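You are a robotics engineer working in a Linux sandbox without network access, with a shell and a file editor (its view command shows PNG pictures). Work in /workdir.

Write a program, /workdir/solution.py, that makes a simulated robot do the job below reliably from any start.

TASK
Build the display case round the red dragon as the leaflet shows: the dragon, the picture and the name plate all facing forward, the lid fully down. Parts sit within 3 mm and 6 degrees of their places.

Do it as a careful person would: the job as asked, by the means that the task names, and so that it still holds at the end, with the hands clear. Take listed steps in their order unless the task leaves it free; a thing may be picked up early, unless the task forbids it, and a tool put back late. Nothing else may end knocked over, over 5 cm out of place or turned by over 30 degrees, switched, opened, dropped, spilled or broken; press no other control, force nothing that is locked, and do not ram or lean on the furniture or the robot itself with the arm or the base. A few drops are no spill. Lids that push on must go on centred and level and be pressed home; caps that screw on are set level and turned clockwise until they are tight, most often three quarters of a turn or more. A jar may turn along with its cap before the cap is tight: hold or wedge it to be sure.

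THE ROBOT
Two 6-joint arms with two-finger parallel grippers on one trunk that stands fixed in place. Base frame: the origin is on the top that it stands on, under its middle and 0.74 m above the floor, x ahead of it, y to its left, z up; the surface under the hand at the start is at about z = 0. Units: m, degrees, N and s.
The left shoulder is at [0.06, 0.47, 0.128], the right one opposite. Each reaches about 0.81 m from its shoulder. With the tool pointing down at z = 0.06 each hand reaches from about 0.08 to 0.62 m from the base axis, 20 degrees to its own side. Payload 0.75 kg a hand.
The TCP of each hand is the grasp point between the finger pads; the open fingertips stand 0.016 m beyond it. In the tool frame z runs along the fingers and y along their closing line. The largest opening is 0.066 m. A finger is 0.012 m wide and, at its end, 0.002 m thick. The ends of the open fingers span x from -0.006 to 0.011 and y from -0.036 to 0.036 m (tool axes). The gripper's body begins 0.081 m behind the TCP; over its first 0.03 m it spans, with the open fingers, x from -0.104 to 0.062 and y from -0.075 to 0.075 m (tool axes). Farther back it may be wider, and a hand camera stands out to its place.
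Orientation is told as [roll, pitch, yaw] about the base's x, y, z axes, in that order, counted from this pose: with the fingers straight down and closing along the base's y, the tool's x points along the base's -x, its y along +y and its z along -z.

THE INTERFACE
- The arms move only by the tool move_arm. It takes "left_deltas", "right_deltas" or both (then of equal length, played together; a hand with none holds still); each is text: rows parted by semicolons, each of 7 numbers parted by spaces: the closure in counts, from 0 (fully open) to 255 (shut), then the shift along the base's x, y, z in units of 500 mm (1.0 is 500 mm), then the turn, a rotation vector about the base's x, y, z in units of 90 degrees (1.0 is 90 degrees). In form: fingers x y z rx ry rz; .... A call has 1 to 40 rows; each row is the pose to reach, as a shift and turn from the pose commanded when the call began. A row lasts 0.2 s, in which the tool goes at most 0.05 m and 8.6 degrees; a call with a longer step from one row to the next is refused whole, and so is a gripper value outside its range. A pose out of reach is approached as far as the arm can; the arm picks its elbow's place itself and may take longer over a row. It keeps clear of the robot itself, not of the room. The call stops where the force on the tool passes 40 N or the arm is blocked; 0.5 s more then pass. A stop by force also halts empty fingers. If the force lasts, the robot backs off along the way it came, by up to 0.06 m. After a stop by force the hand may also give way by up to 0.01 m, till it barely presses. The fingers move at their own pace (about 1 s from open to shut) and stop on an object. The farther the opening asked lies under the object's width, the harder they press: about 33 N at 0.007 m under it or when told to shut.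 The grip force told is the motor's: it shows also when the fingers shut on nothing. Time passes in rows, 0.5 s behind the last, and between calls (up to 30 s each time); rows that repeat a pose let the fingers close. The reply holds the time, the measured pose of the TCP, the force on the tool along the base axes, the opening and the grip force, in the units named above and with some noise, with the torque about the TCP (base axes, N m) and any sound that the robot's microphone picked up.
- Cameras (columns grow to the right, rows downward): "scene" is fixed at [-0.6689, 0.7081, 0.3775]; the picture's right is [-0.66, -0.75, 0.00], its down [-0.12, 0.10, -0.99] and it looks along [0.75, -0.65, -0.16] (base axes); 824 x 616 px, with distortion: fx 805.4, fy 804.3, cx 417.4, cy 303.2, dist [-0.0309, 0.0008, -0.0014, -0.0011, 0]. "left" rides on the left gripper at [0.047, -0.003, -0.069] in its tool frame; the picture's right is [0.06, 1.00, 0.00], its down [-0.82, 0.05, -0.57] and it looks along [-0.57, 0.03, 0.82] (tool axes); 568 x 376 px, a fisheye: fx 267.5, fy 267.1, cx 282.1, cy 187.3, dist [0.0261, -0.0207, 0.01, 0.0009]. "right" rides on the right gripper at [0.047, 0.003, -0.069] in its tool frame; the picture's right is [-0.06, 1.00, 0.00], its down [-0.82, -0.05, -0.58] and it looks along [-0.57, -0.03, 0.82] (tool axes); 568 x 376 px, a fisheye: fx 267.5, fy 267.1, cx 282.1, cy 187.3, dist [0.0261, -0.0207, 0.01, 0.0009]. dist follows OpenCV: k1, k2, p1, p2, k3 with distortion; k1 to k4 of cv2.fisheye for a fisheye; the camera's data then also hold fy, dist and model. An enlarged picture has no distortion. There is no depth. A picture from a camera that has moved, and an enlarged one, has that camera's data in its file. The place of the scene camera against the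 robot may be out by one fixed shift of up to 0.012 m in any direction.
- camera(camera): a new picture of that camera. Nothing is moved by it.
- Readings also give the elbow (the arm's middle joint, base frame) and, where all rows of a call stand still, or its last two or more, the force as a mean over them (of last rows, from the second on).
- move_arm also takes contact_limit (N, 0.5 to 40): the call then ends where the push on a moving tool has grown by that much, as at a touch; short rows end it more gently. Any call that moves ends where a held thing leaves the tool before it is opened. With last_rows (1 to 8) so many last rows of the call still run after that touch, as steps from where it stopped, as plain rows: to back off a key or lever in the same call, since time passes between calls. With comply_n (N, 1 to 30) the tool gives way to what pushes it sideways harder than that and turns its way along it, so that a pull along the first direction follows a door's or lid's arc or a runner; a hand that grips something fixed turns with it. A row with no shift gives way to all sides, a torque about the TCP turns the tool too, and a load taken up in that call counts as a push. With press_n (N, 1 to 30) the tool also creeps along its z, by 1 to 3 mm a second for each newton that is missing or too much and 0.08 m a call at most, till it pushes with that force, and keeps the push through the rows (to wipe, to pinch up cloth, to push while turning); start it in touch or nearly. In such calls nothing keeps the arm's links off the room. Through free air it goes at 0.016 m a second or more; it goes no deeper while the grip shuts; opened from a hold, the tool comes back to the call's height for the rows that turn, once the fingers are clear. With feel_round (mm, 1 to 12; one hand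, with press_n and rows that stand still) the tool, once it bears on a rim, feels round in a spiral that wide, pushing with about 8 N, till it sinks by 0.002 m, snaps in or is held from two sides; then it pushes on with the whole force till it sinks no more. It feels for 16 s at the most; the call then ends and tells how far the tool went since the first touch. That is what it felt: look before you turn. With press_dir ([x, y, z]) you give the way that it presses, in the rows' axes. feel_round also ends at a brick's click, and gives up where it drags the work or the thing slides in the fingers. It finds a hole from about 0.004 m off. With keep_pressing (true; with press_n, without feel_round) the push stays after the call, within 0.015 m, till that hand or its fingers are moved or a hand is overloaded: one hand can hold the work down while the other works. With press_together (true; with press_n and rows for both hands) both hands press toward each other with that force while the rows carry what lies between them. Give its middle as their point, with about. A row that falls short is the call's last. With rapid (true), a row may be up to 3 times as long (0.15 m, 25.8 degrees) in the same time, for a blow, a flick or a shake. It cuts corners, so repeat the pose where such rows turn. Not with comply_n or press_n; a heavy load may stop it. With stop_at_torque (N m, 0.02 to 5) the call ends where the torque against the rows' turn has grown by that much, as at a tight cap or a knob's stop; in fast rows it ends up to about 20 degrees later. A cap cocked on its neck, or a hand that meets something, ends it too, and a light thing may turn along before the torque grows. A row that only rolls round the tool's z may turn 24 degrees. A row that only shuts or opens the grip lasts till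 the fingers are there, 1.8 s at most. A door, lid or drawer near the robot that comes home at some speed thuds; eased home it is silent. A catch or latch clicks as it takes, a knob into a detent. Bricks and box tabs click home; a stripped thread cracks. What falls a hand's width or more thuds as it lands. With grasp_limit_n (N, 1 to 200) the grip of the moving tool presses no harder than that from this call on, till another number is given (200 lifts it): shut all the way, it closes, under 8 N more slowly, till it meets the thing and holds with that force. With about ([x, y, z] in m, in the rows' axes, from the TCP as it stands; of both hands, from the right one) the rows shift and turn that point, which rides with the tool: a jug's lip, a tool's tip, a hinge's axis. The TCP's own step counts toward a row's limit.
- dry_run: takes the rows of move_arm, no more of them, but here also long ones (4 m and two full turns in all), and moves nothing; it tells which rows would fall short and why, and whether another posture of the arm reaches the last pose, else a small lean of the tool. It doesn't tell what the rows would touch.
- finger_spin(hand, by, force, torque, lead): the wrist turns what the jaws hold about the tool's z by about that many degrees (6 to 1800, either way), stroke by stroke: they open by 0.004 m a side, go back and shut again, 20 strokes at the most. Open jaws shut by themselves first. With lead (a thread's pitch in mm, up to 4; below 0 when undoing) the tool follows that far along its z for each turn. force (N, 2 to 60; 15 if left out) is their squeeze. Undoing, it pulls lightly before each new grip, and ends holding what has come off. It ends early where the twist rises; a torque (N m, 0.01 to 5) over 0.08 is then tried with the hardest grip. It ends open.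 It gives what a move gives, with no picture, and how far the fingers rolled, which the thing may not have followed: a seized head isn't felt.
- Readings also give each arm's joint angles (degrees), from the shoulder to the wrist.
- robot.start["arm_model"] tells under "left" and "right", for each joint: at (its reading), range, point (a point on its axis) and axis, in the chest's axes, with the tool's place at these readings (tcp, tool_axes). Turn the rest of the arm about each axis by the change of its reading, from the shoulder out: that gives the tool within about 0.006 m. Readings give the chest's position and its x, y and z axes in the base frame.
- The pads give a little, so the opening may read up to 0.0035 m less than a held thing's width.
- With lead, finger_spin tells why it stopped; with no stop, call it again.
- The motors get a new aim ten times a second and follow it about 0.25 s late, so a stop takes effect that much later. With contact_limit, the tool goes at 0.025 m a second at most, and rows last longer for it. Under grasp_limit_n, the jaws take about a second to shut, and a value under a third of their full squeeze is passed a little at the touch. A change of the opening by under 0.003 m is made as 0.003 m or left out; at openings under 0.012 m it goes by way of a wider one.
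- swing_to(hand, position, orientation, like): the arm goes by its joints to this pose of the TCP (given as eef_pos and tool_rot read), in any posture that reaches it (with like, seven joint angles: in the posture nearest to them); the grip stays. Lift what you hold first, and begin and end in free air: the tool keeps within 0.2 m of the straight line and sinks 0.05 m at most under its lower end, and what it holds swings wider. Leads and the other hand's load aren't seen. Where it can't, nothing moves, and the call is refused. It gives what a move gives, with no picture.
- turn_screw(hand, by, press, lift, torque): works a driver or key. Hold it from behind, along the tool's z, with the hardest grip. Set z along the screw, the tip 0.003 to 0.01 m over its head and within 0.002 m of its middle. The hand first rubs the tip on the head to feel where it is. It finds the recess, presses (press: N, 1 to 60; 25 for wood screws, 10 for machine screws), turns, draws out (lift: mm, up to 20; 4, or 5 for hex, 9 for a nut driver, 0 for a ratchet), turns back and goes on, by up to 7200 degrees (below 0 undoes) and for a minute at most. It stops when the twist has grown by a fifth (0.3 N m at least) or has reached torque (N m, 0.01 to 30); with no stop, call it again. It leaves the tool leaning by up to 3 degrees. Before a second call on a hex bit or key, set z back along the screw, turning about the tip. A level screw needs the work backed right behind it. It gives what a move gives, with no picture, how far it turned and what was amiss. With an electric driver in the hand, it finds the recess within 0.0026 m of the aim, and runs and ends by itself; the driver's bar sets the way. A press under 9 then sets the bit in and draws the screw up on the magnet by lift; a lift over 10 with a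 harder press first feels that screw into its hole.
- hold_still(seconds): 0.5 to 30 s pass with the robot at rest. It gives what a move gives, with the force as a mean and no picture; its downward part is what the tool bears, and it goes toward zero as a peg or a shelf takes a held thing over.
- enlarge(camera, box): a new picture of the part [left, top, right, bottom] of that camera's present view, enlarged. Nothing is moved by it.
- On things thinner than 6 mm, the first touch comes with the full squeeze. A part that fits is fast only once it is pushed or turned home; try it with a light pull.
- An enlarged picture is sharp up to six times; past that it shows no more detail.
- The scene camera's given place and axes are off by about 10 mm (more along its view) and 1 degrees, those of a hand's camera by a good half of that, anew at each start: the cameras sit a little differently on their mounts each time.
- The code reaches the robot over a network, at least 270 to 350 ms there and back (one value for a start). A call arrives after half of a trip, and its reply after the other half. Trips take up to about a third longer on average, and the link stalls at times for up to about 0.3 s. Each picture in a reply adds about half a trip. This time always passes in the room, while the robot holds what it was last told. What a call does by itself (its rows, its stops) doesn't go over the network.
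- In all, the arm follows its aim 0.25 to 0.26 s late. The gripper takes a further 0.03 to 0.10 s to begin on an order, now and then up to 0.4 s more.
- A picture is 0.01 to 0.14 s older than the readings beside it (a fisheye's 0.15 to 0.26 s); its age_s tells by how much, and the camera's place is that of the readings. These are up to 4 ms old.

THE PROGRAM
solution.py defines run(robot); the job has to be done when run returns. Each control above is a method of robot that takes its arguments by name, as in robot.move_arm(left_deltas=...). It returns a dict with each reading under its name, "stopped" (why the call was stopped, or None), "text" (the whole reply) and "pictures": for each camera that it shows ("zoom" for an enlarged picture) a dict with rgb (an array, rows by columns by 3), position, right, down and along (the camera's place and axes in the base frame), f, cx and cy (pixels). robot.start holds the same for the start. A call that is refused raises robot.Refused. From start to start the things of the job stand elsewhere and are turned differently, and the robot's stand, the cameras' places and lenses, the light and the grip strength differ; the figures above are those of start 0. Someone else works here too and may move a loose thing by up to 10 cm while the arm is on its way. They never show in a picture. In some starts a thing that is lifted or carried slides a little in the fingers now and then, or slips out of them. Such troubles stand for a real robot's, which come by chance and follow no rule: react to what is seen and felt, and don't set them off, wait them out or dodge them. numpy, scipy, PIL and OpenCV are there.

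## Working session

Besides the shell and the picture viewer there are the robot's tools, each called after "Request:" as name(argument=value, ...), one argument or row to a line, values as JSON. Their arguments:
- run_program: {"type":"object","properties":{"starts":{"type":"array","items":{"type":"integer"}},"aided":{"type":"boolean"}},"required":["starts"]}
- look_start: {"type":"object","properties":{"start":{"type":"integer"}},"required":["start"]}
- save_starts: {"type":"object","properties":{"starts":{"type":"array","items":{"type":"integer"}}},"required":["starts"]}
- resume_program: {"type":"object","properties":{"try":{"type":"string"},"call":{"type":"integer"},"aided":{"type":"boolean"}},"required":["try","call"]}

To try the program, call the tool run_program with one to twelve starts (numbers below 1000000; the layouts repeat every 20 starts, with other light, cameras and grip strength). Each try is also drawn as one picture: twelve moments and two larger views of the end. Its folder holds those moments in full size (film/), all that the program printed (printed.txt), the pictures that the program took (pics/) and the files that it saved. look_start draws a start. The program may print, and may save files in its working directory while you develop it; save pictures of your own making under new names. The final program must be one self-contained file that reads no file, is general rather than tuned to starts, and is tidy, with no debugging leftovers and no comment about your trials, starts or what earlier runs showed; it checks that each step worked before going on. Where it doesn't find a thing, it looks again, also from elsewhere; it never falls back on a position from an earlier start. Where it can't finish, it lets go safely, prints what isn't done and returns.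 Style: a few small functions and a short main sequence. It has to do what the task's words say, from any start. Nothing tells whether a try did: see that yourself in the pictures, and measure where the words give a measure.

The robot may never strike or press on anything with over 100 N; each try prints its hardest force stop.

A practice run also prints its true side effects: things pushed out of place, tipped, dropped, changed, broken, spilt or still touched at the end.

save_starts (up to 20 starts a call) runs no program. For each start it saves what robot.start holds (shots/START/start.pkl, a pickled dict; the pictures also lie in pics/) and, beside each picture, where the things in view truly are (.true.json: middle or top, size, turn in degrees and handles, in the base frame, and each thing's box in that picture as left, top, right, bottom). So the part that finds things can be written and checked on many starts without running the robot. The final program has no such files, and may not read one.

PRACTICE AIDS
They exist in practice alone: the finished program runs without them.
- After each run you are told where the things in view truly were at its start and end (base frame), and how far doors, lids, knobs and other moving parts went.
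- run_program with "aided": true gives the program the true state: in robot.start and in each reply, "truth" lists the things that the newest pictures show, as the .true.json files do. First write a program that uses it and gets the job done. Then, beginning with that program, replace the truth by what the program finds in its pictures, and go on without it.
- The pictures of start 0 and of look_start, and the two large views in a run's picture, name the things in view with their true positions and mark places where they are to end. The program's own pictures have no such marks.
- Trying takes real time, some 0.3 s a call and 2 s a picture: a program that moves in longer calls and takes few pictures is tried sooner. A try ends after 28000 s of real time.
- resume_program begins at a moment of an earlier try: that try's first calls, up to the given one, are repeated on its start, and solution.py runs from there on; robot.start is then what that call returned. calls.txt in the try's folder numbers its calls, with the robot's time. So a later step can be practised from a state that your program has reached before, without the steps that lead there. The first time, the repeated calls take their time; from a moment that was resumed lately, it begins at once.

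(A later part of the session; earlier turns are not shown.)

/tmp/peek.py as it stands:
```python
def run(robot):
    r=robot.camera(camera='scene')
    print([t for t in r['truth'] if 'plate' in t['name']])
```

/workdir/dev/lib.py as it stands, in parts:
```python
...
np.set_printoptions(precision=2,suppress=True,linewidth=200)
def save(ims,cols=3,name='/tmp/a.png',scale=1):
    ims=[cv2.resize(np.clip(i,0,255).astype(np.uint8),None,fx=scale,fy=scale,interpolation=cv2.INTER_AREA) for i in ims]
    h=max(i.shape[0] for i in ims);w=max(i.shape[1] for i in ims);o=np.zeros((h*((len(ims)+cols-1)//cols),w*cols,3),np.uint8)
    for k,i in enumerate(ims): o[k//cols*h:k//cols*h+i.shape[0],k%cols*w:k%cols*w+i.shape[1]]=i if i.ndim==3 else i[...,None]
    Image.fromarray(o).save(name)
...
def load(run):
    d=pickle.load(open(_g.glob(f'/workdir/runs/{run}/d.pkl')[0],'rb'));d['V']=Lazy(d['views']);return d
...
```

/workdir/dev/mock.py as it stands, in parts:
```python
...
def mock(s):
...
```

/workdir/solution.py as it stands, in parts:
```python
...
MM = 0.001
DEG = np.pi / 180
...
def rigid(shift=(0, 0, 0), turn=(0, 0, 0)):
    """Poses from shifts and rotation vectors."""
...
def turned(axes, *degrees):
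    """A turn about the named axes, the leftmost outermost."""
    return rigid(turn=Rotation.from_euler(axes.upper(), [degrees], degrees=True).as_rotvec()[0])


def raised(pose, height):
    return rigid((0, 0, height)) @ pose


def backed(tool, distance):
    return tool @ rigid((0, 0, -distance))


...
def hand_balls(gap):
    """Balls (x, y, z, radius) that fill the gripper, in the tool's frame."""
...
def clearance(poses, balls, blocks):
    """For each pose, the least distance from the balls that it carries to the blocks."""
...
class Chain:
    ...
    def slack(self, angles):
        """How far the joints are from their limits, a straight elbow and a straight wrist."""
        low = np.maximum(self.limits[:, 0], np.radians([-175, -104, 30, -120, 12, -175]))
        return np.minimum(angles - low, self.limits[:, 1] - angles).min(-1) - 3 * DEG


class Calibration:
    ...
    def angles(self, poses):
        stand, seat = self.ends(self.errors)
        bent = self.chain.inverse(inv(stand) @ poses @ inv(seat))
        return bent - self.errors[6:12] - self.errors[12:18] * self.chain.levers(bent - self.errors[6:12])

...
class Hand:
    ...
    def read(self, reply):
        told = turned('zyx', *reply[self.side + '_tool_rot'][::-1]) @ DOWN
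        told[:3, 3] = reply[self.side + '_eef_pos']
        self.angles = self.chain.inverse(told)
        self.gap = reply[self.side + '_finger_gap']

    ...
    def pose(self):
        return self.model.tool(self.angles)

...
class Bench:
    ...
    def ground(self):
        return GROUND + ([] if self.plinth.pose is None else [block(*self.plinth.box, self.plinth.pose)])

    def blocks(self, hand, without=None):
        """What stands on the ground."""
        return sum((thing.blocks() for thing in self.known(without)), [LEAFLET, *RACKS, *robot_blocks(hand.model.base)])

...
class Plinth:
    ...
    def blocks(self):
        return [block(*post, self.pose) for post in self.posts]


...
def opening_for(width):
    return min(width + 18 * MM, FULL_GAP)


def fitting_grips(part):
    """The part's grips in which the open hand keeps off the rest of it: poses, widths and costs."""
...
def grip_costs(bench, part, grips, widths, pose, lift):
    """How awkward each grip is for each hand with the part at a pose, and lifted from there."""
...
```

View /workdir/runs/044_start203/film.png

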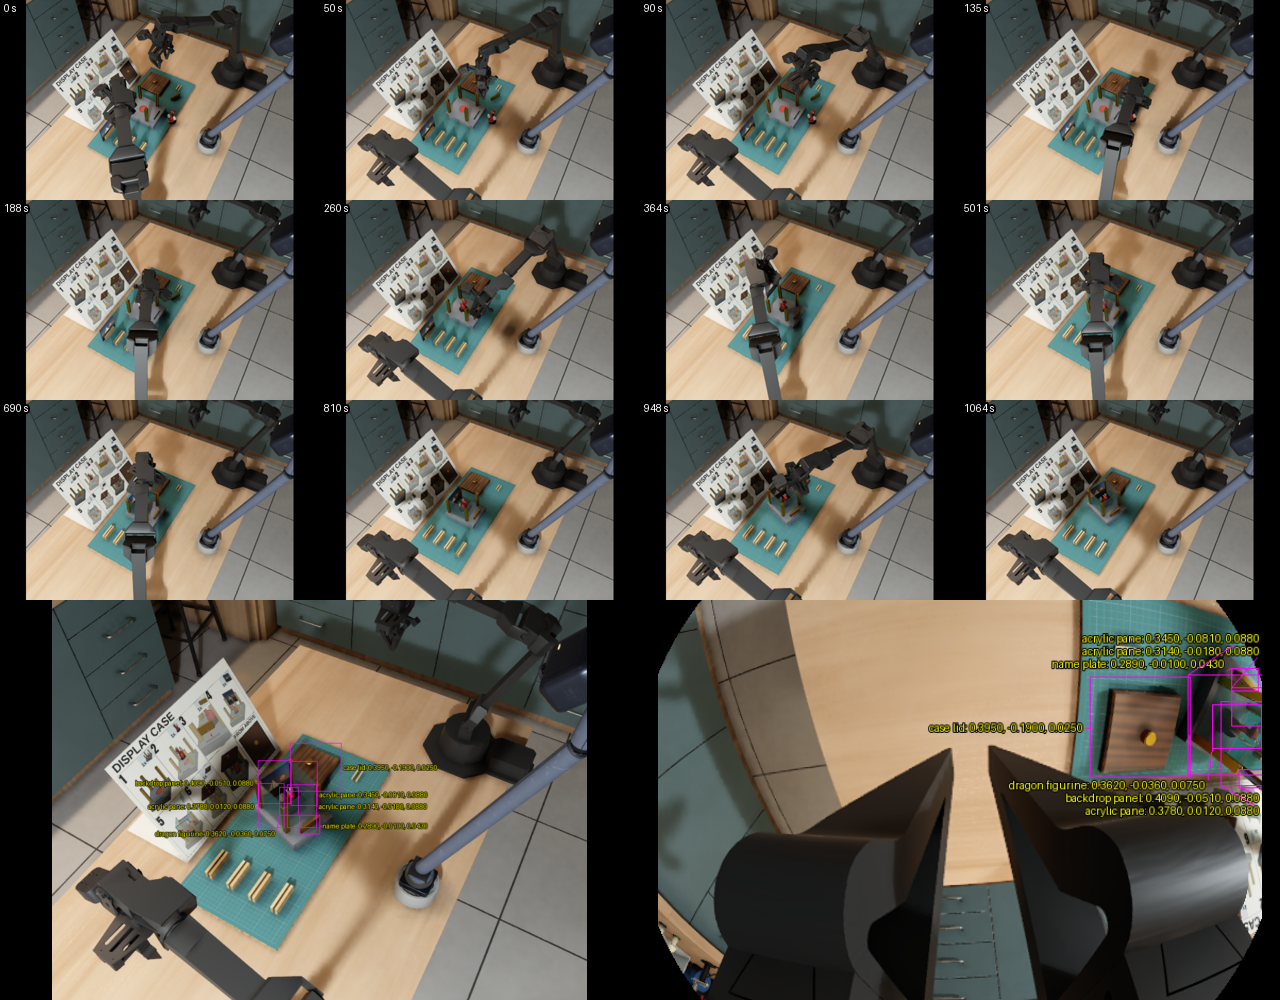

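```bash
cd /workdir; grep -n "left the tool\|stopped" runs/044_start203/calls.txt | cut -c1-300 | head; sed -n 1,3p runs/044_start203/calls.txt | cut -c1-300; ls runs/044_start203/pics | wc -l; ls runs/044_start203/pics | tail -5; ls runs/044_start203/film
```

```text
1 0.2 s enlarge
2 0.8 s enlarge
3 2.3 s move_arm
254
677_zoom.png
681_zoom.json
681_zoom.png
683_zoom.json
683_zoom.png
00_0s.png
01_50s.png
02_90s.png
03_135s.png
04_188s.png
05_260s.png
06_364s.png
07_501s.png
08_690s.png
09_810s.png
10_948s.png
11_1064s.png
```

```bash
cd /workdir; cat > dev/seq.py <<'E'
import sys,json,glob,os,numpy as np
run=sys.argv[1];a,b=int(sys.argv[2]),int(sys.argv[3])
calls=[l.split() for l in open(f'/workdir/runs/{run}/calls.txt')]
pics=sorted(glob.glob(f'/workdir/runs/{run}/pics/*_zoom.json'),key=lambda f:int(os.path.basename(f).split('_')[0]))
k=0;t0=0;o=''
for c in calls:
    n=int(c[0]);t=float(c[1])
    if c[3]=='enlarge':
        j=json.load(open(pics[k]))
        if a<=n<=b: print(o,'|',n,t,os.path.basename(pics[k])[:-10],(np.array(j['position'])*1000).round(),np.round(j['along'],2));o=''
        k+=1
    elif a<=n<=b: o+=f' {t-t0:.1f}'
    t0=t
print(o,k,len(pics))
E
python3 dev/seq.py 044_start203 440 600
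```

```text
 1.1 1.1 1.1 1.0 1.2 1.0 1.2 1.1 1.2 1.1 2.1 | 451 711.6 499 [298. -38. 305.] [-0.07  0.35 -0.94]
 2.2 1.1 1.8 1.2 2.0 1.1 2.0 1.1 1.0 1.2 2.1 | 463 728.8 512 [299. -36. 314.] [-0.07  0.34 -0.94]
 2.2 1.1 1.9 1.1 1.9 1.1 1.9 1.2 1.0 1.1 1.1 1.1 1.3 1.0 1.2 1.1 1.1 2.3 | 482 753.9 531 [300. -37. 304.] [-0.07  0.36 -0.93]
 2.2 1.1 2.0 1.1 2.1 1.0 1.1 1.1 1.1 1.2 1.1 1.1 1.2 1.1 1.1 1.1 1.1 1.0 1.2 1.0 1.1 1.2 1.1 1.1 1.1 1.1 1.0 1.1 1.1 1.1 1.3 2.9 2.1 | 516 796.7 566 [405.  73. 284.] [-0.49  0.1  -0.87]
 3.1 | 518 800.1 568 [246. -20. 288.] [ 0.34  0.5  -0.8 ]
 4.0 | 520 804.5 570 [ 99. 168. 205.] [ 0.83  0.38 -0.41]
 5.5 8.8 | 523 819.2 574 [241.  52. 189.] [ 0.05  0.95 -0.32]
 2.1 1.1 2.2 1.1 2.1 1.1 | 530 829.2 581 [244.  74. 157.] [ 0.04  0.94 -0.32]
 2.2 1.1 2.2 1.2 | 535 836.3 586 [243.  97. 125.] [ 0.05  0.94 -0.33]
 1.6 2.5 | 538 840.8 589 [242.  96. 178.] [ 0.04  0.94 -0.34]
 4.4 | 540 845.6 591 [264. -53. 286.] [ 0.94 -0.04 -0.33]
 2.1 1.1 1.9 1.1 1.9 1.1 1.1 1.1 1.1 1.1 1.1 1.1 2.2 | 554 864.0 606 [264. -50. 287.] [ 0.95 -0.04 -0.31]
 2.1 1.1 1.9 1.0 2.0 1.0 1.9 1.1 1.3 1.1 1.1 1.2 2.1 | 568 883.3 620 [265. -51. 290.] [ 0.95 -0.04 -0.3 ]
 2.2 1.2 2.0 1.0 2.7 1.1 1.7 3.0 2.3 | 578 901.0 631 [242.   2. 272.] [ 0.84 -0.04 -0.54]
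 2.8 2.8 1.7 | 582 908.7 635 [274. -18. 320.] [ 0.69 -0.18 -0.7 ]
 | 583 909.5 636 [274. -18. 320.] [ 0.69 -0.18 -0.7 ]
 1.9 | 585 911.8 638 [257. -34. 282.] [ 0.85 -0.04 -0.53]
 3.3 | 587 915.4 640 [ 416. -113.  295.] [ 0.25 -0.11 -0.96]
 6.8 6.3 | 590 928.8 643 [ 99. 183. 194.] [ 0.48 -0.6  -0.64]
 5.3 | 592 934.5 645 [372. 176. 207.] [-0.1  -0.22 -0.97]
 5.3 7.7 | 595 947.9 648 [252. -44. 279.] [ 0.62  0.48 -0.62]
 3.0 | 597 951.3 651 [ 395. -126.  282.] [ 0.33  0.59 -0.73]
 6.2 6.4 | 600 964.3 654 [100. 182. 194.] [ 0.48 -0.6  -0.64]
 124 124
```

```bash
cd /workdir; cat > dev/pp.py <<'E'
import sys,cv2,numpy as np
run,cols,sc=sys.argv[1],int(sys.argv[2]),float(sys.argv[3]);ims=[]
for n in sys.argv[4:]:
    im=cv2.imread(f'/workdir/runs/{run}/pics/{int(n):03d}_zoom.png');h,w=im.shape[:2];s=sc*568/max(h,w)
    im=cv2.resize(im,None,fx=s,fy=s,interpolation=cv2.INTER_AREA);S=int(sc*568)+1;c=np.zeros((S,S,3),np.uint8);c[:im.shape[0],:im.shape[1]]=im
    cv2.putText(c,n,(4,18),0,.6,(0,255,255),2);ims.append(c)
while len(ims)%cols: ims.append(0*ims[0])
cv2.imwrite('/tmp/a.png',np.vstack([np.hstack(ims[i:i+cols]) for i in range(0,len(ims),cols)]))
E
python3 dev/pp.py 044_start203 3 0.75 586 589 591 606 620 631
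```

```text
(no output)
```

View /tmp/a.png

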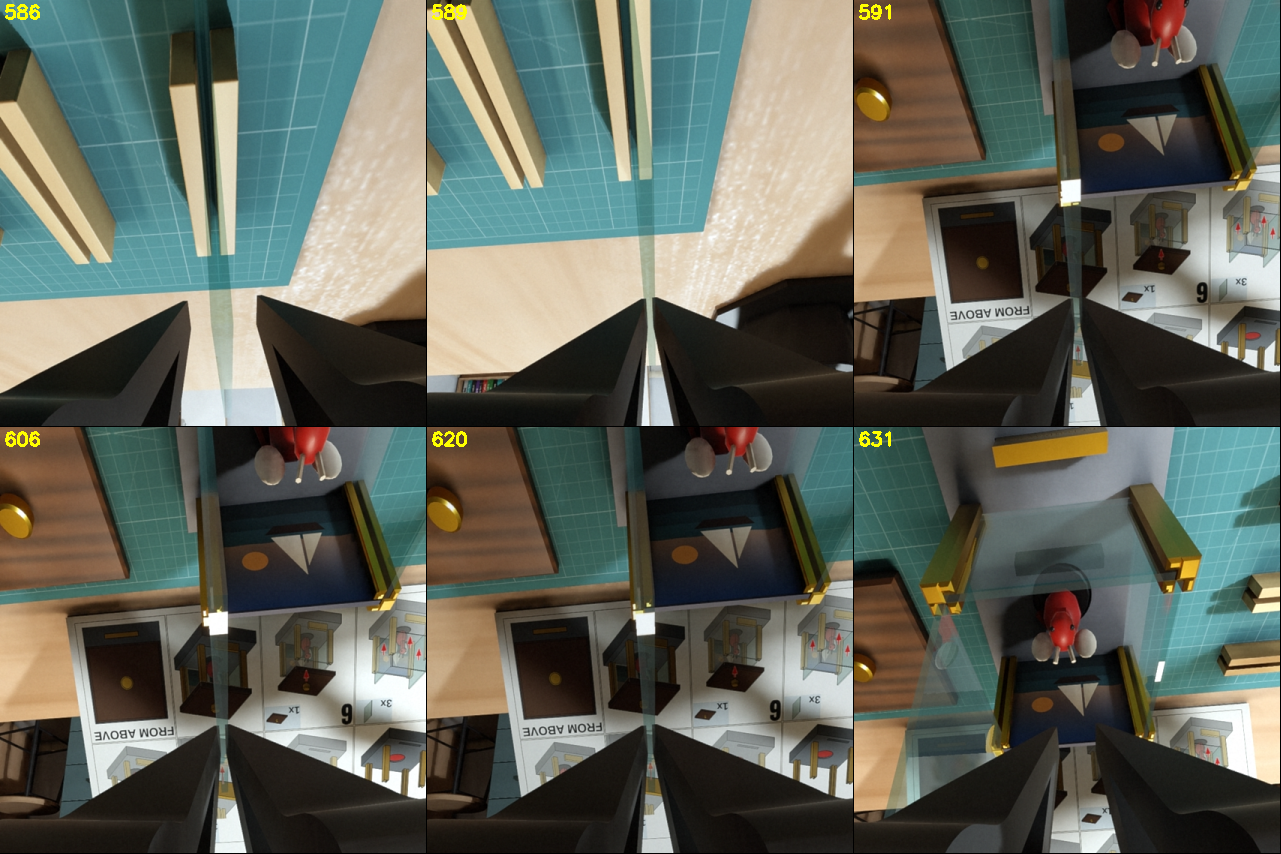

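```bash
cd /workdir; python3 dev/pp.py 044_start203 3 0.75 631 635 636 638 640 648
```

```text
(no output)
```

View /tmp/a.png

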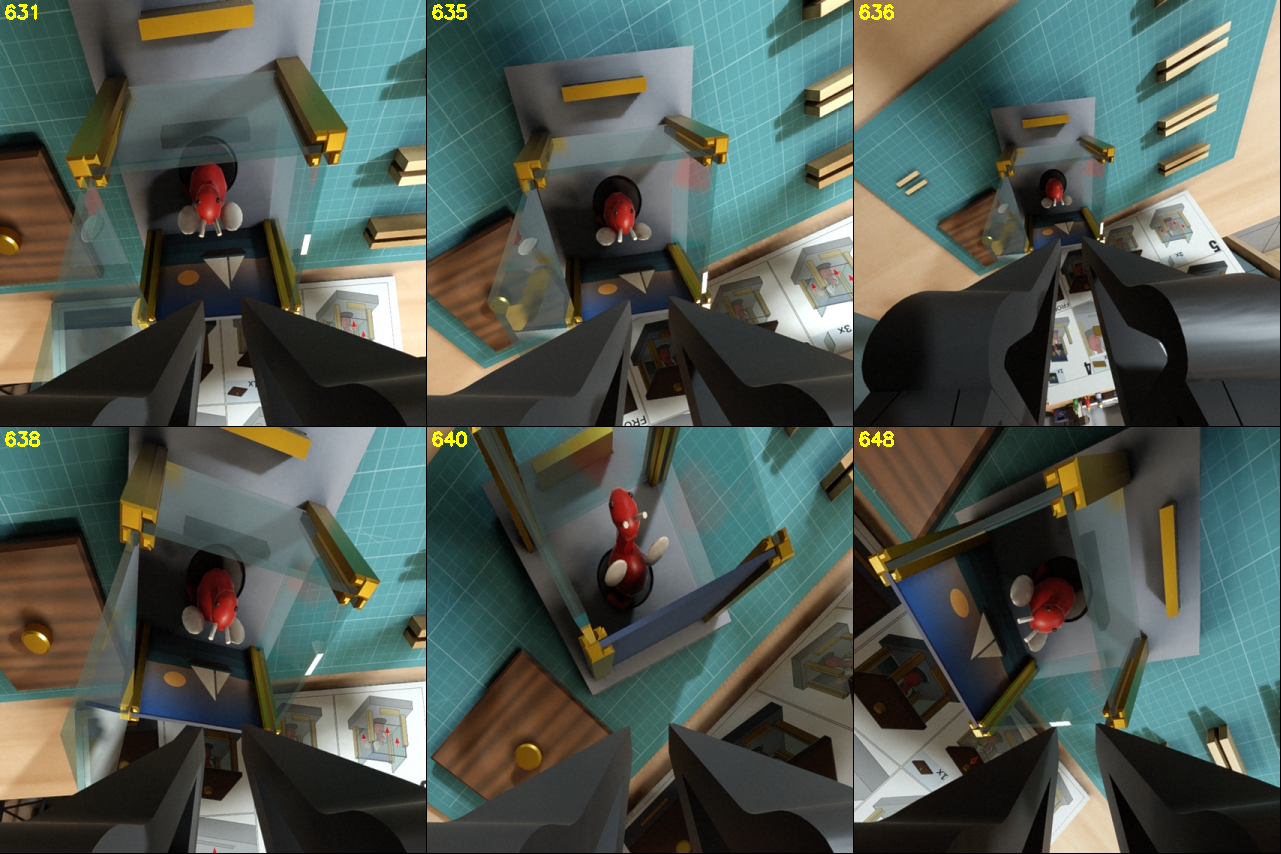

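```bash
cd /workdir; python3 dev/seq.py 044_start208 125 330 | cut -c1-150
```

```text
 | 125 228.8 152 [241. -31. 106.] [-0.47 -0.7  -0.53]
 2.1 1.2 1.1 1.1 1.1 1.0 1.1 1.1 1.2 2.4 9.0 7.3 | 138 258.9 167 [127. -98. 199.] [ 0.4   0.58 -0.71]
 3.3 | 140 262.5 169 [ 216. -171.  195.] [ 0.3   0.62 -0.72]
 3.2 | 142 266.0 171 [ 185. -109.  202.] [ 0.3   0.5  -0.81]
 | 143 266.6 172 [ 185. -109.  202.] [ 0.3   0.5  -0.81]
 3.3 | 145 270.3 174 [247. -13. 270.] [ 0.59  0.5  -0.64]
 3.6 | 147 274.3 177 [387. -83. 274.] [ 0.44  0.27 -0.86]
 8.1 | 149 282.7 179 [ 103. -199.   56.] [ 0.57  0.82 -0.07]
 2.1 1.1 2.1 1.2 | 154 289.6 185 [ 118. -181.   52.] [ 0.59  0.8  -0.14]
 2.1 1.0 2.1 1.1 2.1 1.5 4.9 | 162 304.8 194 [ 118. -120.  188.] [ 0.72 -0.26 -0.64]
 3.6 | 164 308.8 196 [ 232. -166.  216.] [-0.26 -0.29 -0.92]
 2.4 | 166 311.6 198 [192. -96. 203.] [ 0.12 -0.57 -0.82]
 | 167 312.3 199 [192. -96. 203.] [ 0.12 -0.57 -0.82]
 3.0 | 169 315.7 201 [258.   5. 276.] [ 0.41 -0.57 -0.72]
 3.1 | 171 319.1 203 [407. -82. 273.] [-0.43 -0.22 -0.87]
 9.7 | 173 329.1 206 [ 103. -197.   68.] [ 0.6   0.79 -0.12]
 2.3 1.1 2.0 1.1 | 178 336.0 211 [ 118. -183.   53.] [ 0.59  0.79 -0.14]
 2.1 1.1 2.1 1.2 2.1 1.1 2.0 1.4 4.8 | 188 354.3 222 [ 117. -120.  188.] [ 0.73 -0.26 -0.64]
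 3.8 | 190 358.4 224 [ 233. -165.  216.] [-0.25 -0.29 -0.93]
 2.3 | 192 361.2 226 [191. -95. 203.] [ 0.12 -0.57 -0.81]
 | 193 361.8 227 [191. -95. 203.] [ 0.12 -0.57 -0.81]
 3.0 | 195 365.1 229 [256.   6. 276.] [ 0.42 -0.56 -0.71]
 3.0 | 197 368.5 232 [405. -79. 272.] [-0.43 -0.23 -0.87]
 9.6 | 199 378.6 234 [ 106. -197.   67.] [ 0.58  0.8  -0.13]
 2.2 1.0 2.2 1.0 | 204 385.4 239 [ 118. -185.   54.] [ 0.58  0.8  -0.14]
 2.1 1.2 2.1 1.2 2.1 1.1 2.1 1.4 4.8 | 214 403.9 250 [ 118. -120.  187.] [ 0.73 -0.26 -0.64]
 3.7 | 216 407.9 252 [ 233. -166.  215.] [-0.25 -0.29 -0.92]
 2.4 | 218 410.6 255 [192. -96. 202.] [ 0.12 -0.57 -0.81]
 | 219 411.3 256 [192. -96. 202.] [ 0.12 -0.57 -0.81]
 3.0 | 221 414.7 258 [255.   6. 277.] [ 0.42 -0.56 -0.71]
 3.1 | 223 418.2 260 [404. -80. 273.] [-0.43 -0.23 -0.87]
 9.8 | 225 428.3 262 [ 107. -199.   66.] [ 0.57  0.81 -0.12]
 2.2 1.2 2.1 1.0 | 230 435.2 268 [ 119. -184.   54.] [ 0.58  0.8  -0.14]
 2.2 1.5 2.0 1.2 2.2 1.1 2.1 1.4 4.7 | 240 453.9 279 [ 118. -121.  190.] [ 0.73 -0.26 -0.64]
 3.6 | 242 457.9 281 [ 235. -168.  215.] [-0.25 -0.29 -0.92]
 2.3 | 244 460.6 283 [192. -97. 203.] [ 0.12 -0.57 -0.82]
 | 245 461.3 284 [192. -97. 203.] [ 0.12 -0.57 -0.82]
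 3.0 | 247 464.6 286 [256.   5. 276.] [ 0.41 -0.57 -0.71]
 3.2 | 249 468.1 288 [406. -80. 272.] [-0.43 -0.23 -0.87]
 9.6 | 251 478.1 291 [ 105. -200.   68.] [ 0.58  0.8  -0.13]
 2.2 1.1 2.1 1.0 | 256 484.9 296 [ 118. -185.   53.] [ 0.58  0.8  -0.14]
 2.2 1.1 2.0 1.1 2.1 1.4 4.5 | 264 499.6 304 [ 119. -124.  190.] [ 0.72 -0.26 -0.64]
 3.7 | 266 503.6 307 [ 235. -169.  215.] [-0.26 -0.29 -0.92]
 2.4 | 268 506.4 309 [194. -99. 203.] [ 0.11 -0.57 -0.81]
 | 269 507.1 310 [194. -99. 202.] [ 0.11 -0.57 -0.81]
 3.1 | 271 510.6 312 [259.   4. 275.] [ 0.41 -0.56 -0.72]
 3.1 | 273 514.0 314 [406. -82. 272.] [-0.44 -0.22 -0.87]
 9.7 | 275 524.0 316 [ 105. -199.   67.] [ 0.6   0.79 -0.13]
 2.2 1.0 2.2 1.0 2.1 1.0 | 282 533.9 324 [ 117. -184.   52.] [ 0.59  0.79 -0.14]
 2.1 1.1 2.1 1.1 2.1 1.1 2.1 1.0 | 291 547.1 333 [ 129. -169.   38.] [ 0.6   0.79 -0.13]
 2.2 1.5 | 294 551.1 336 [ 135. -171.   56.] [ 0.61  0.78 -0.15]
 9.9 1.1 | 297 562.5 340 [240.  -3. 163.] [ 0.29  0.03 -0.96]
 2.7 1.0 1.9 1.1 1.9 | 303 571.4 346 [237.   3. 153.] [ 0.28 -0.   -0.96]
 2.8 1.2 1.9 1.1 1.9 1.0 1.1 1.1 1.1 2.2 | 314 587.1 357 [237.   3. 153.] [ 0.27 -0.   -0.96]
 2.8 1.3 1.0 1.2 2.1 | 320 595.9 364 [237.   4. 152.] [ 0.27  0.   -0.96]
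 2.6 1.0 1.9 1.1 1.2 1.1 2.1 | 328 607.2 372 [238.   4. 152.] [ 0.27  0.   -0.96]
 2.7 1.1 163 163
```

```bash
cd /workdir; python3 dev/pp.py 044_start208 4 0.56 152 167 171 179 185 194 324 333
```

```text
(no output)
```

View /tmp/a.png

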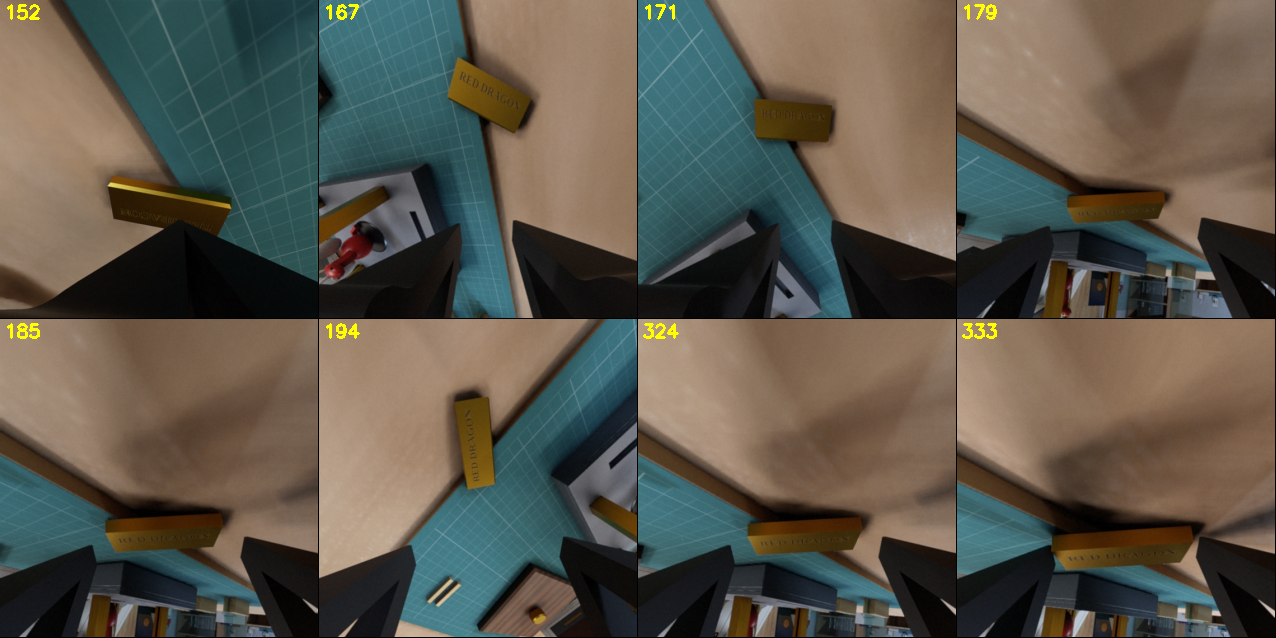

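View /workdir/runs/044_start208/film.png

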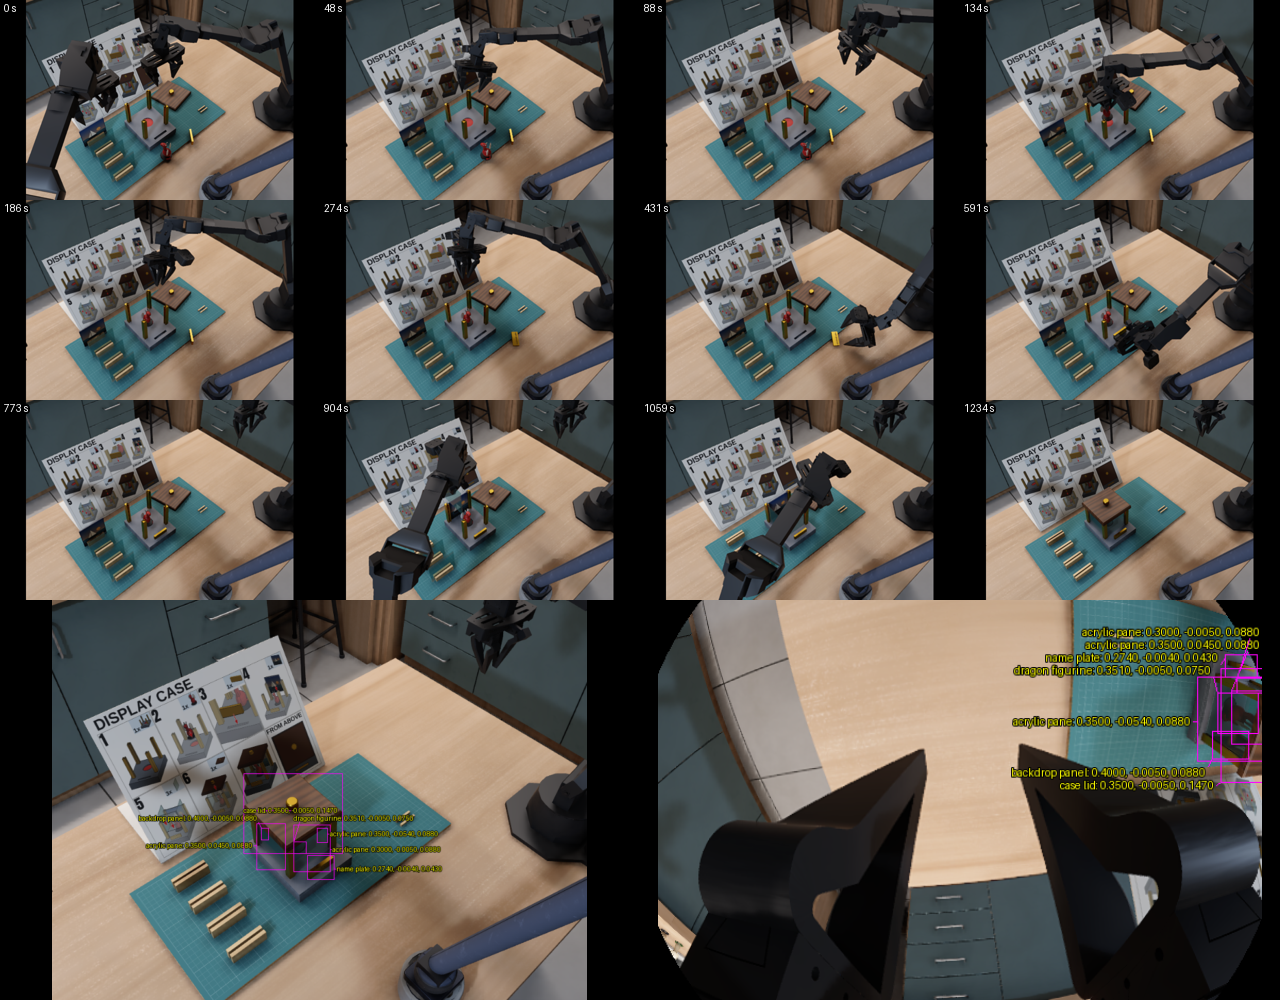

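```bash
cd /workdir; python3 dev/seq.py 044_start218 95 150 | cut -c1-150; cat dev/peek.py
```

```text
 1.0 | 96 160.3 117 [  70. -138.  104.] [ 0.53  0.64 -0.56]
 2.0 1.1 2.0 1.0 2.0 1.0 | 103 169.7 125 [  74. -131.   82.] [ 0.53  0.64 -0.56]
 2.0 1.6 | 106 173.6 129 [  75. -131.  105.] [ 0.54  0.64 -0.55]
 5.0 1.2 2.2 2.1 | 111 184.4 135 [  28. -112.  204.] [ 0.8   0.26 -0.54]
 3.6 | 113 188.3 137 [ 164. -118.  218.] [ 0.16 -0.17 -0.97]
 5.8 | 115 194.4 140 [154. -66. 201.] [ 0.13  0.56 -0.82]
 | 116 194.9 141 [154. -66. 201.] [ 0.13  0.56 -0.82]
 2.3 | 118 197.5 143 [152. -63. 279.] [ 0.4   0.65 -0.65]
 2.9 | 120 200.7 145 [ 284. -109.  284.] [ 0.3   0.6  -0.74]
 13.1 | 122 214.1 148 [ 82. -93. 183.] [ 0.39  0.66 -0.64]
 4.8 | 124 219.2 150 [207. -97. 220.] [ 0.27  0.   -0.96]
 4.7 | 126 224.2 152 [154. -67. 202.] [ 0.13  0.56 -0.82]
 | 127 224.7 153 [154. -67. 202.] [ 0.13  0.56 -0.82]
 2.4 | 129 227.4 156 [152. -65. 280.] [ 0.4   0.65 -0.65]
 2.9 | 131 230.6 158 [ 283. -111.  286.] [ 0.31  0.6  -0.74]
 14.5 | 133 245.4 161 [ 84. -93. 185.] [ 0.39  0.66 -0.64]
 4.8 | 135 250.5 163 [208. -97. 220.] [ 0.27 -0.   -0.96]
 4.7 | 137 255.5 165 [153. -68. 204.] [ 0.13  0.56 -0.82]
 | 138 256.0 166 [153. -68. 204.] [ 0.13  0.56 -0.82]
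 2.3 | 140 258.6 169 [153. -63. 279.] [ 0.4   0.65 -0.65]
 2.9 | 142 261.8 171 [ 283. -110.  284.] [ 0.31  0.6  -0.74]
 14.5 | 144 276.6 174 [ 81. -94. 183.] [ 0.39  0.66 -0.64]
 7.1 | 146 284.0 176 [223. -81. 187.] [-0.37 -0.37 -0.85]
 2.6 | 148 286.9 178 [157. -28. 232.] [ 0.09 -0.57 -0.81]
 | 149 287.4 179 [157. -28. 232.] [ 0.09 -0.57 -0.81]
 1.9 163 163
import numpy as np
from PIL import Image
def run(robot):
    r=robot.camera(camera='scene');p=r['pictures']['scene']
    t=[t for t in r['truth'] if 'plate' in t['name']][0];print(t)
    d=np.array(t['centre'])-p['position'];c=np.array([p['cx'],p['cy']])+p['f']*np.array([d@p['right'],d@p['down']])/(d@p['along'])
    z=robot.enlarge(camera='scene',box=[int(x) for x in (*(c-(70,52)),*(c+(70,52)))])['pictures']['zoom']['rgb']
    h=robot.enlarge(camera='right',box=[142,0,426,188])['pictures']['zoom']['rgb']
    Image.fromarray(np.hstack([z[:560],h[:560]])).save('peek.jpg')
```

```bash
cd /workdir; python3 dev/pp.py 044_start218 4 0.56 125 129 137 145; cat > /tmp/stub.py <<'E'
import numpy as np
def run(robot):
    def p(r): print(r['right_eef_pos'],r['right_contact_force'],r['right_torque'],r['right_joint angles'] if 'right_joint angles' in r else '',r['stopped'])
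    p(robot.start)
    for k in range(7):
        p(robot.move_arm(right_deltas='0 0 0 0.008 0 0 0; 0 0 0 0.008 0 0 0'))
    for k in range(3):
        p(robot.move_arm(right_deltas='0 0 0 -0.008 0 0 0; 0 0 0 -0.008 0 0 0'))
E
cp /tmp/stub.py solution.py
```

```text
(no output)
```

View /tmp/a.png

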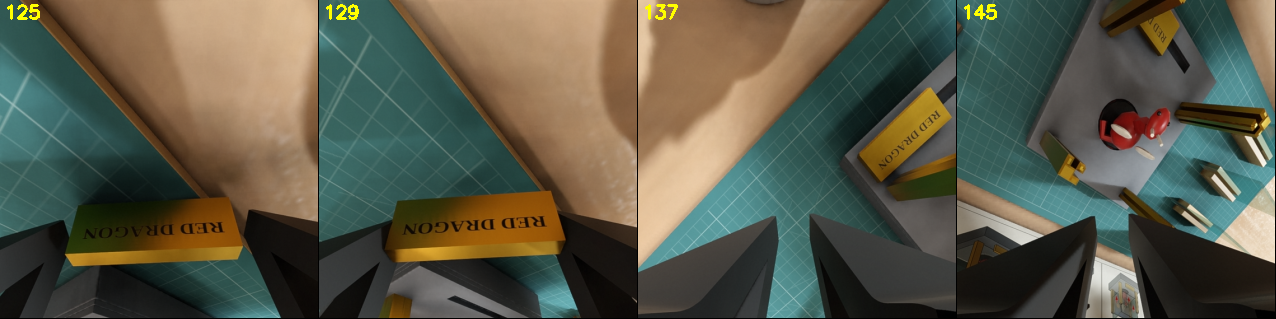

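Request:
resume_program(
  try="044_start208",
  call=159,
  aided=true,
)

```text
start 208: the program ran to its end; ended at 311 s after 10 calls; force stops 0; side effects: none; picture: runs/045_start208/film.png
truly, at the start (base frame, m): dragon figurine middle [0.207, 0.026, 0.049], turned 119.0 degrees; name plate middle [0.201, -0.093, 0.02], turned 144.0 degrees; backdrop panel middle [0.429, 0.18, 0.058], turned -90.0 degrees; acrylic pane middle [0.369, 0.18, 0.058], turned -90.0 degrees; acrylic pane middle [0.309, 0.18, 0.058], turned -90.0 degrees; acrylic pane middle [0.249, 0.18, 0.058], turned -90.0 degrees; case lid middle [0.411, -0.184, 0.025], turned -77.0 degrees; case plinth middle [0.336, -0.005, 0.073], turned -90.0 degrees; work board middle [0.34, -0.005, 0.016], turned -90.0 degrees; display case leaflet middle [0.6, -0.005, 0.133], turned -90.0 degrees
truly, at the end (base frame, m): dragon figurine middle [0.351, -0.006, 0.075], turned -90.0 degrees; name plate middle [0.189, -0.104, 0.009], turned 143.0 degrees; backdrop panel middle [0.429, 0.18, 0.058], turned -90.0 degrees; acrylic pane middle [0.369, 0.18, 0.058], turned -90.0 degrees; acrylic pane middle [0.309, 0.18, 0.058], turned -90.0 degrees; acrylic pane middle [0.249, 0.18, 0.058], turned -90.0 degrees; case lid middle [0.411, -0.184, 0.025], turned -77.0 degrees; case plinth middle [0.336, -0.005, 0.073], turned -90.0 degrees; work board middle [0.34, -0.005, 0.016], turned -90.0 degrees; display case leaflet middle [0.6, -0.005, 0.133], turned -90.0 degrees
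[0.178, -0.1085, 0.0264] [-3.6, -15.2, 11.2] [-0.05, 0.4, 0.31] [87.2, 8.2, 0.0, 140.3, -102.6, 30.9, 119.6] None
[0.1781, -0.1085, 0.0264] [-3.8, -8.8, 2.1] [0.12, 0.12, 0.15] [87.2, 8.2, 0.0, 140.2, -102.0, 30.9, 119.0] None
[0.179, -0.1091, 0.0265] [-2.4, -1.9, -8.1] [0.06, -0.11, -0.1] [86.8, 7.8, 0.0, 139.9, -99.8, 30.0, 116.2] None
[0.1793, -0.1089, 0.0304] [-1.3, -1.2, -6.5] [0.08, -0.13, -0.09] [86.7, 7.1, 0.0, 139.7, -98.3, 29.8, 114.4] None
[0.1796, -0.1092, 0.0344] [-0.5, -1.9, -6.5] [0.08, -0.08, -0.07] [86.7, 6.2, 0.0, 139.6, -96.8, 29.7, 112.6] None
[0.1799, -0.1092, 0.0379] [-0.1, -1.5, -6.8] [0.06, -0.05, -0.06] [86.7, 5.6, 0.0, 139.4, -95.0, 29.7, 110.7] None
[0.1798, -0.1091, 0.043] [-0.6, 0.0, -7.5] [0.05, -0.04, -0.06] [86.7, 4.6, 0.0, 139.2, -93.2, 29.6, 108.6] None
[0.1799, -0.1086, 0.0458] [-1.9, -1.3, -6.0] [0.06, -0.07, -0.08] [86.7, 4.1, 0.0, 139.0, -91.9, 29.6, 107.0] None
[0.1797, -0.107, 0.047] [-1.0, -4.8, 0.8] [-0.04, -0.08, -0.07] [86.7, 4.1, 0.0, 139.0, -92.9, 29.6, 108.0] None
[0.1797, -0.1055, 0.0457] [-1.3, -3.5, 3.8] [-0.05, 0.03, 0.02] [86.7, 4.6, 0.0, 139.0, -94.7, 29.6, 110.1] None
[0.1795, -0.1046, 0.0418] [-0.2, -2.3, 5.0] [-0.06, 0.14, 0.1] [86.7, 5.5, 0.0, 139.0, -96.2, 29.6, 111.8] None
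```

```bash
cd /workdir; cat src/*.py > solution.py
cat dev/lib.py | head -30; cat > /tmp/d1.py <<'E'
__name__='x'
exec(open('/workdir/dev/mock.py').read())
middle=rigid((0,0,.012))
b=mock(18);b.parts[0].pose=b.parts[0].places[0];p=b.parts[1]
p.pose=rigid((-.064,-.031,.0415))@turned('zy',0,90)@inv(middle)
print(p.pose.round(2))
grips,widths,effort=fitting_grips(p)
here=grip_costs(b,p,grips,widths,p.pose,p.hover)
for k,(g,w) in enumerate(zip(grips,widths)):
    t=p.pose@g
    if t[2,2]>-.2 or w<.01: continue
    tools=np.array([t,backed(t,2*p.hover),raised(t,p.hover)]);balls=hand_balls(opening_for(w))
    print(w,t[:3,2].round(2),t[:3,0].round(1),[round(h.chain.slack(h.model.angles(tools)).min()/DEG) for h in b.hands],round(clearance(tools,balls,b.blocks(b.hands[0],p)).min()/MM,1),round(clearance(tools,balls,b.ground()).min()/MM,1),here[:,k].round(1))
E
python3 /tmp/d1.py | awk 'NR<5 || NR%2==0' | head -60
```

```text
import glob as _g, pickle, sys, time
for _f in sorted(_g.glob('/workdir/src/*.py')): exec(compile(open(_f).read(),_f,'exec'))
from PIL import Image
np.set_printoptions(precision=2,suppress=True,linewidth=200)
def save(ims,cols=3,name='/tmp/a.png',scale=1):
    ims=[cv2.resize(np.clip(i,0,255).astype(np.uint8),None,fx=scale,fy=scale,interpolation=cv2.INTER_AREA) for i in ims]
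    h=max(i.shape[0] for i in ims);w=max(i.shape[1] for i in ims);o=np.zeros((h*((len(ims)+cols-1)//cols),w*cols,3),np.uint8)
    for k,i in enumerate(ims): o[k//cols*h:k//cols*h+i.shape[0],k%cols*w:k%cols*w+i.shape[1]]=i if i.ndim==3 else i[...,None]
    Image.fromarray(o).save(name)
class Lazy:
    def __init__(s,l): s.l=l
    def __len__(s): return len(s.l)
    def __getitem__(s,k):
        i=dict(s.l[k])
        if i['rgb'].ndim<3: i['rgb']=cv2.imdecode(i['rgb'],1)
        v=View(i,i['pose'],[(finger_pair(FINGER_BULK,i['gap']),i['tool'])] if 'tool' in i else []);v.i=i;v.located=i['located'];return v
def load(run):
    d=pickle.load(open(_g.glob(f'/workdir/runs/{run}/d.pkl')[0],'rb'));d['V']=Lazy(d['views']);return d
U6=np.repeat([MM,DEG],3)
def draw(v,shape,pose,im=None,col=(0,255,0),hiders=(),creases=True,gamma=.7):
    im=(255*(v.rgb/255.)**gamma).astype(np.uint8) if im is None else im
    p,_,_=shape.edges(v,pose,creases,list(hiders)+v.hiders)
    for x,y in v.project(p).round().astype(int): im[y,x]=col
    return im
RUNS=sorted((f.split('/')[-2] for f in _g.glob('/workdir/runs/0[01][019]_start*/d.pkl') if not f.split('/')[-2].startswith('019')),key=lambda r:int(r.split('start')[1]))
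def cases(n):
    C=pickle.load(open(f'/tmp/{n}.pkl','rb'))
    for c in C:
        c['V']=[View(i,i['pose']) for i in c['views']];t=c['t']=c['views'][-1]['truth']
        c['moved']=any(i['truth']['centre']!=t['centre'] for i in c['views'])
[[ 0.    0.    1.   -0.08]
 [ 0.    1.    0.   -0.03]
 [-1.    0.    0.    0.04]
 [ 0.    0.    0.    1.  ]]
0.056 [ 0.94  0.   -0.34] [ 0.3 -0.   0.9] [18, 29] -31.8 -30.2 [inf inf]
0.056 [ 0.87 -0.   -0.5 ] [ 0.5 -0.   0.9] [22, 33] -31.5 -5.0 [inf inf]
0.056 [ 0.77 -0.   -0.64] [ 0.6 -0.   0.8] [26, 38] -31.7 -4.2 [inf inf]
0.056 [ 0.64 -0.   -0.77] [ 0.8 -0.   0.6] [29, 41] -21.6 -3.3 [inf inf]
0.056 [ 0.5  -0.   -0.87] [ 0.9 -0.   0.5] [30, 43] -7.7 -2.2 [inf inf]
0.056 [ 0.34 -0.   -0.94] [ 0.9 -0.   0.3] [31, 44] -1.4 -1.0 [inf inf]
0.056 [ 0.17 -0.   -0.98] [ 1.  -0.   0.2] [31, 44] -4.3 0.2 [inf inf]
0.056 [ 0. -0. -1.] [ 1. -0.  0.] [29, 43] -0.5 1.5 [inf inf]
0.056 [-0.17 -0.   -0.98] [ 1.  -0.  -0.2] [24, 41] -12.0 1.4 [inf inf]
0.056 [-0.34 -0.   -0.94] [ 0.9 -0.  -0.3] [19, 38] -10.7 1.3 [inf inf]
0.056 [-0.5  -0.   -0.87] [ 0.9 -0.  -0.5] [12, 33] -8.5 1.2 [inf inf]
0.056 [-0.64 -0.   -0.77] [ 0.8 -0.  -0.6] [4, 26] -16.1 1.1 [inf inf]
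0.056 [-0.77 -0.   -0.64] [ 0.6 -0.  -0.8] [-8, 20] -21.0 1.1 [inf inf]
0.056 [-0.87 -0.   -0.5 ] [ 0.5 -0.  -0.9] [-22, 13] -21.4 -6.8 [inf inf]
0.056 [-0.94 -0.   -0.34] [ 0.3 -0.  -0.9] [-22, 7] -21.6 -24.8 [inf inf]
0.056 [ 0.94  0.   -0.34] [ 0.3 -0.   0.9] [18, 29] -29.6 -30.2 [inf inf]
0.056 [ 0.87 -0.   -0.5 ] [ 0.5 -0.   0.9] [22, 33] -32.9 -5.0 [inf inf]
0.056 [ 0.77 -0.   -0.64] [ 0.6 -0.   0.8] [26, 38] -32.8 -4.2 [inf inf]
0.056 [ 0.64 -0.   -0.77] [ 0.8 -0.   0.6] [29, 41] -20.1 -3.3 [inf inf]
0.056 [ 0.5  -0.   -0.87] [ 0.9 -0.   0.5] [30, 43] -6.5 -2.2 [inf inf]
0.056 [ 0.34 -0.   -0.94] [ 0.9 -0.   0.3] [31, 44] -2.6 -1.0 [inf inf]
0.056 [ 0.17 -0.   -0.98] [ 1.  -0.   0.2] [31, 44] -4.3 0.2 [inf inf]
0.056 [ 0. -0. -1.] [ 1. -0.  0.] [29, 43] -3.2 1.5 [inf inf]
0.056 [-0.17 -0.   -0.98] [ 1.  -0.  -0.2] [24, 41] -12.0 1.4 [inf inf]
0.056 [-0.34 -0.   -0.94] [ 0.9 -0.  -0.3] [18, 38] -10.7 1.3 [inf inf]
0.056 [-0.5  -0.   -0.87] [ 0.9 -0.  -0.5] [11, 33] -8.0 1.2 [inf inf]
0.056 [-0.64 -0.   -0.77] [ 0.8 -0.  -0.6] [3, 26] -16.8 1.1 [inf inf]
0.056 [-0.77 -0.   -0.64] [ 0.6 -0.  -0.8] [-11, 19] -21.0 1.1 [inf inf]
0.056 [-0.87 -0.   -0.5 ] [ 0.5 -0.  -0.9] [-22, 13] -21.0 -6.8 [inf inf]
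0.056 [-0.94 -0.   -0.34] [ 0.3 -0.  -0.9] [-22, 7] -21.0 -24.8 [inf inf]
0.024 [ 0.   -0.97 -0.26] [-0.  -0.3  1. ] [18, -38] -26.8 -43.6 [inf inf]
0.024 [ 0.   -0.87 -0.5 ] [-0.  -0.5  0.9] [10, -29] -14.5 -10.4 [inf inf]
0.024 [ 0.   -0.71 -0.71] [-0.  -0.7  0.7] [-2, -22] -14.5 -3.8 [inf inf]
0.024 [ 0.   -0.5  -0.87] [-0.  -0.9  0.5] [14, -1] -10.3 -2.2 [inf inf]
0.024 [ 0.   -0.26 -0.97] [ 0.  -1.   0.3] [9, 27] 2.5 -0.4 [5.6 5.6]
0.024 [ 0.  0. -1.] [ 0. -1. -0.] [5, 43] -10.5 1.5 [inf inf]
0.024 [ 0.    0.26 -0.97] [ 0.  -1.  -0.3] [-21, 31] -10.5 1.4 [inf inf]
0.024 [ 0.    0.5  -0.87] [ 0.  -0.9 -0.5] [-22, 10] -10.5 1.2 [inf inf]
0.024 [-0.    0.71 -0.71] [ 0.  -0.7 -0.7] [-22, 0] -10.5 1.1 [inf inf]
0.024 [-0.    0.87 -0.5 ] [ 0.  -0.5 -0.9] [-29, 15] -10.5 1.0 [inf inf]
0.024 [-0.    0.97 -0.26] [ 0.  -0.3 -1. ] [-39, 1] -10.5 -3.7 [inf inf]
```

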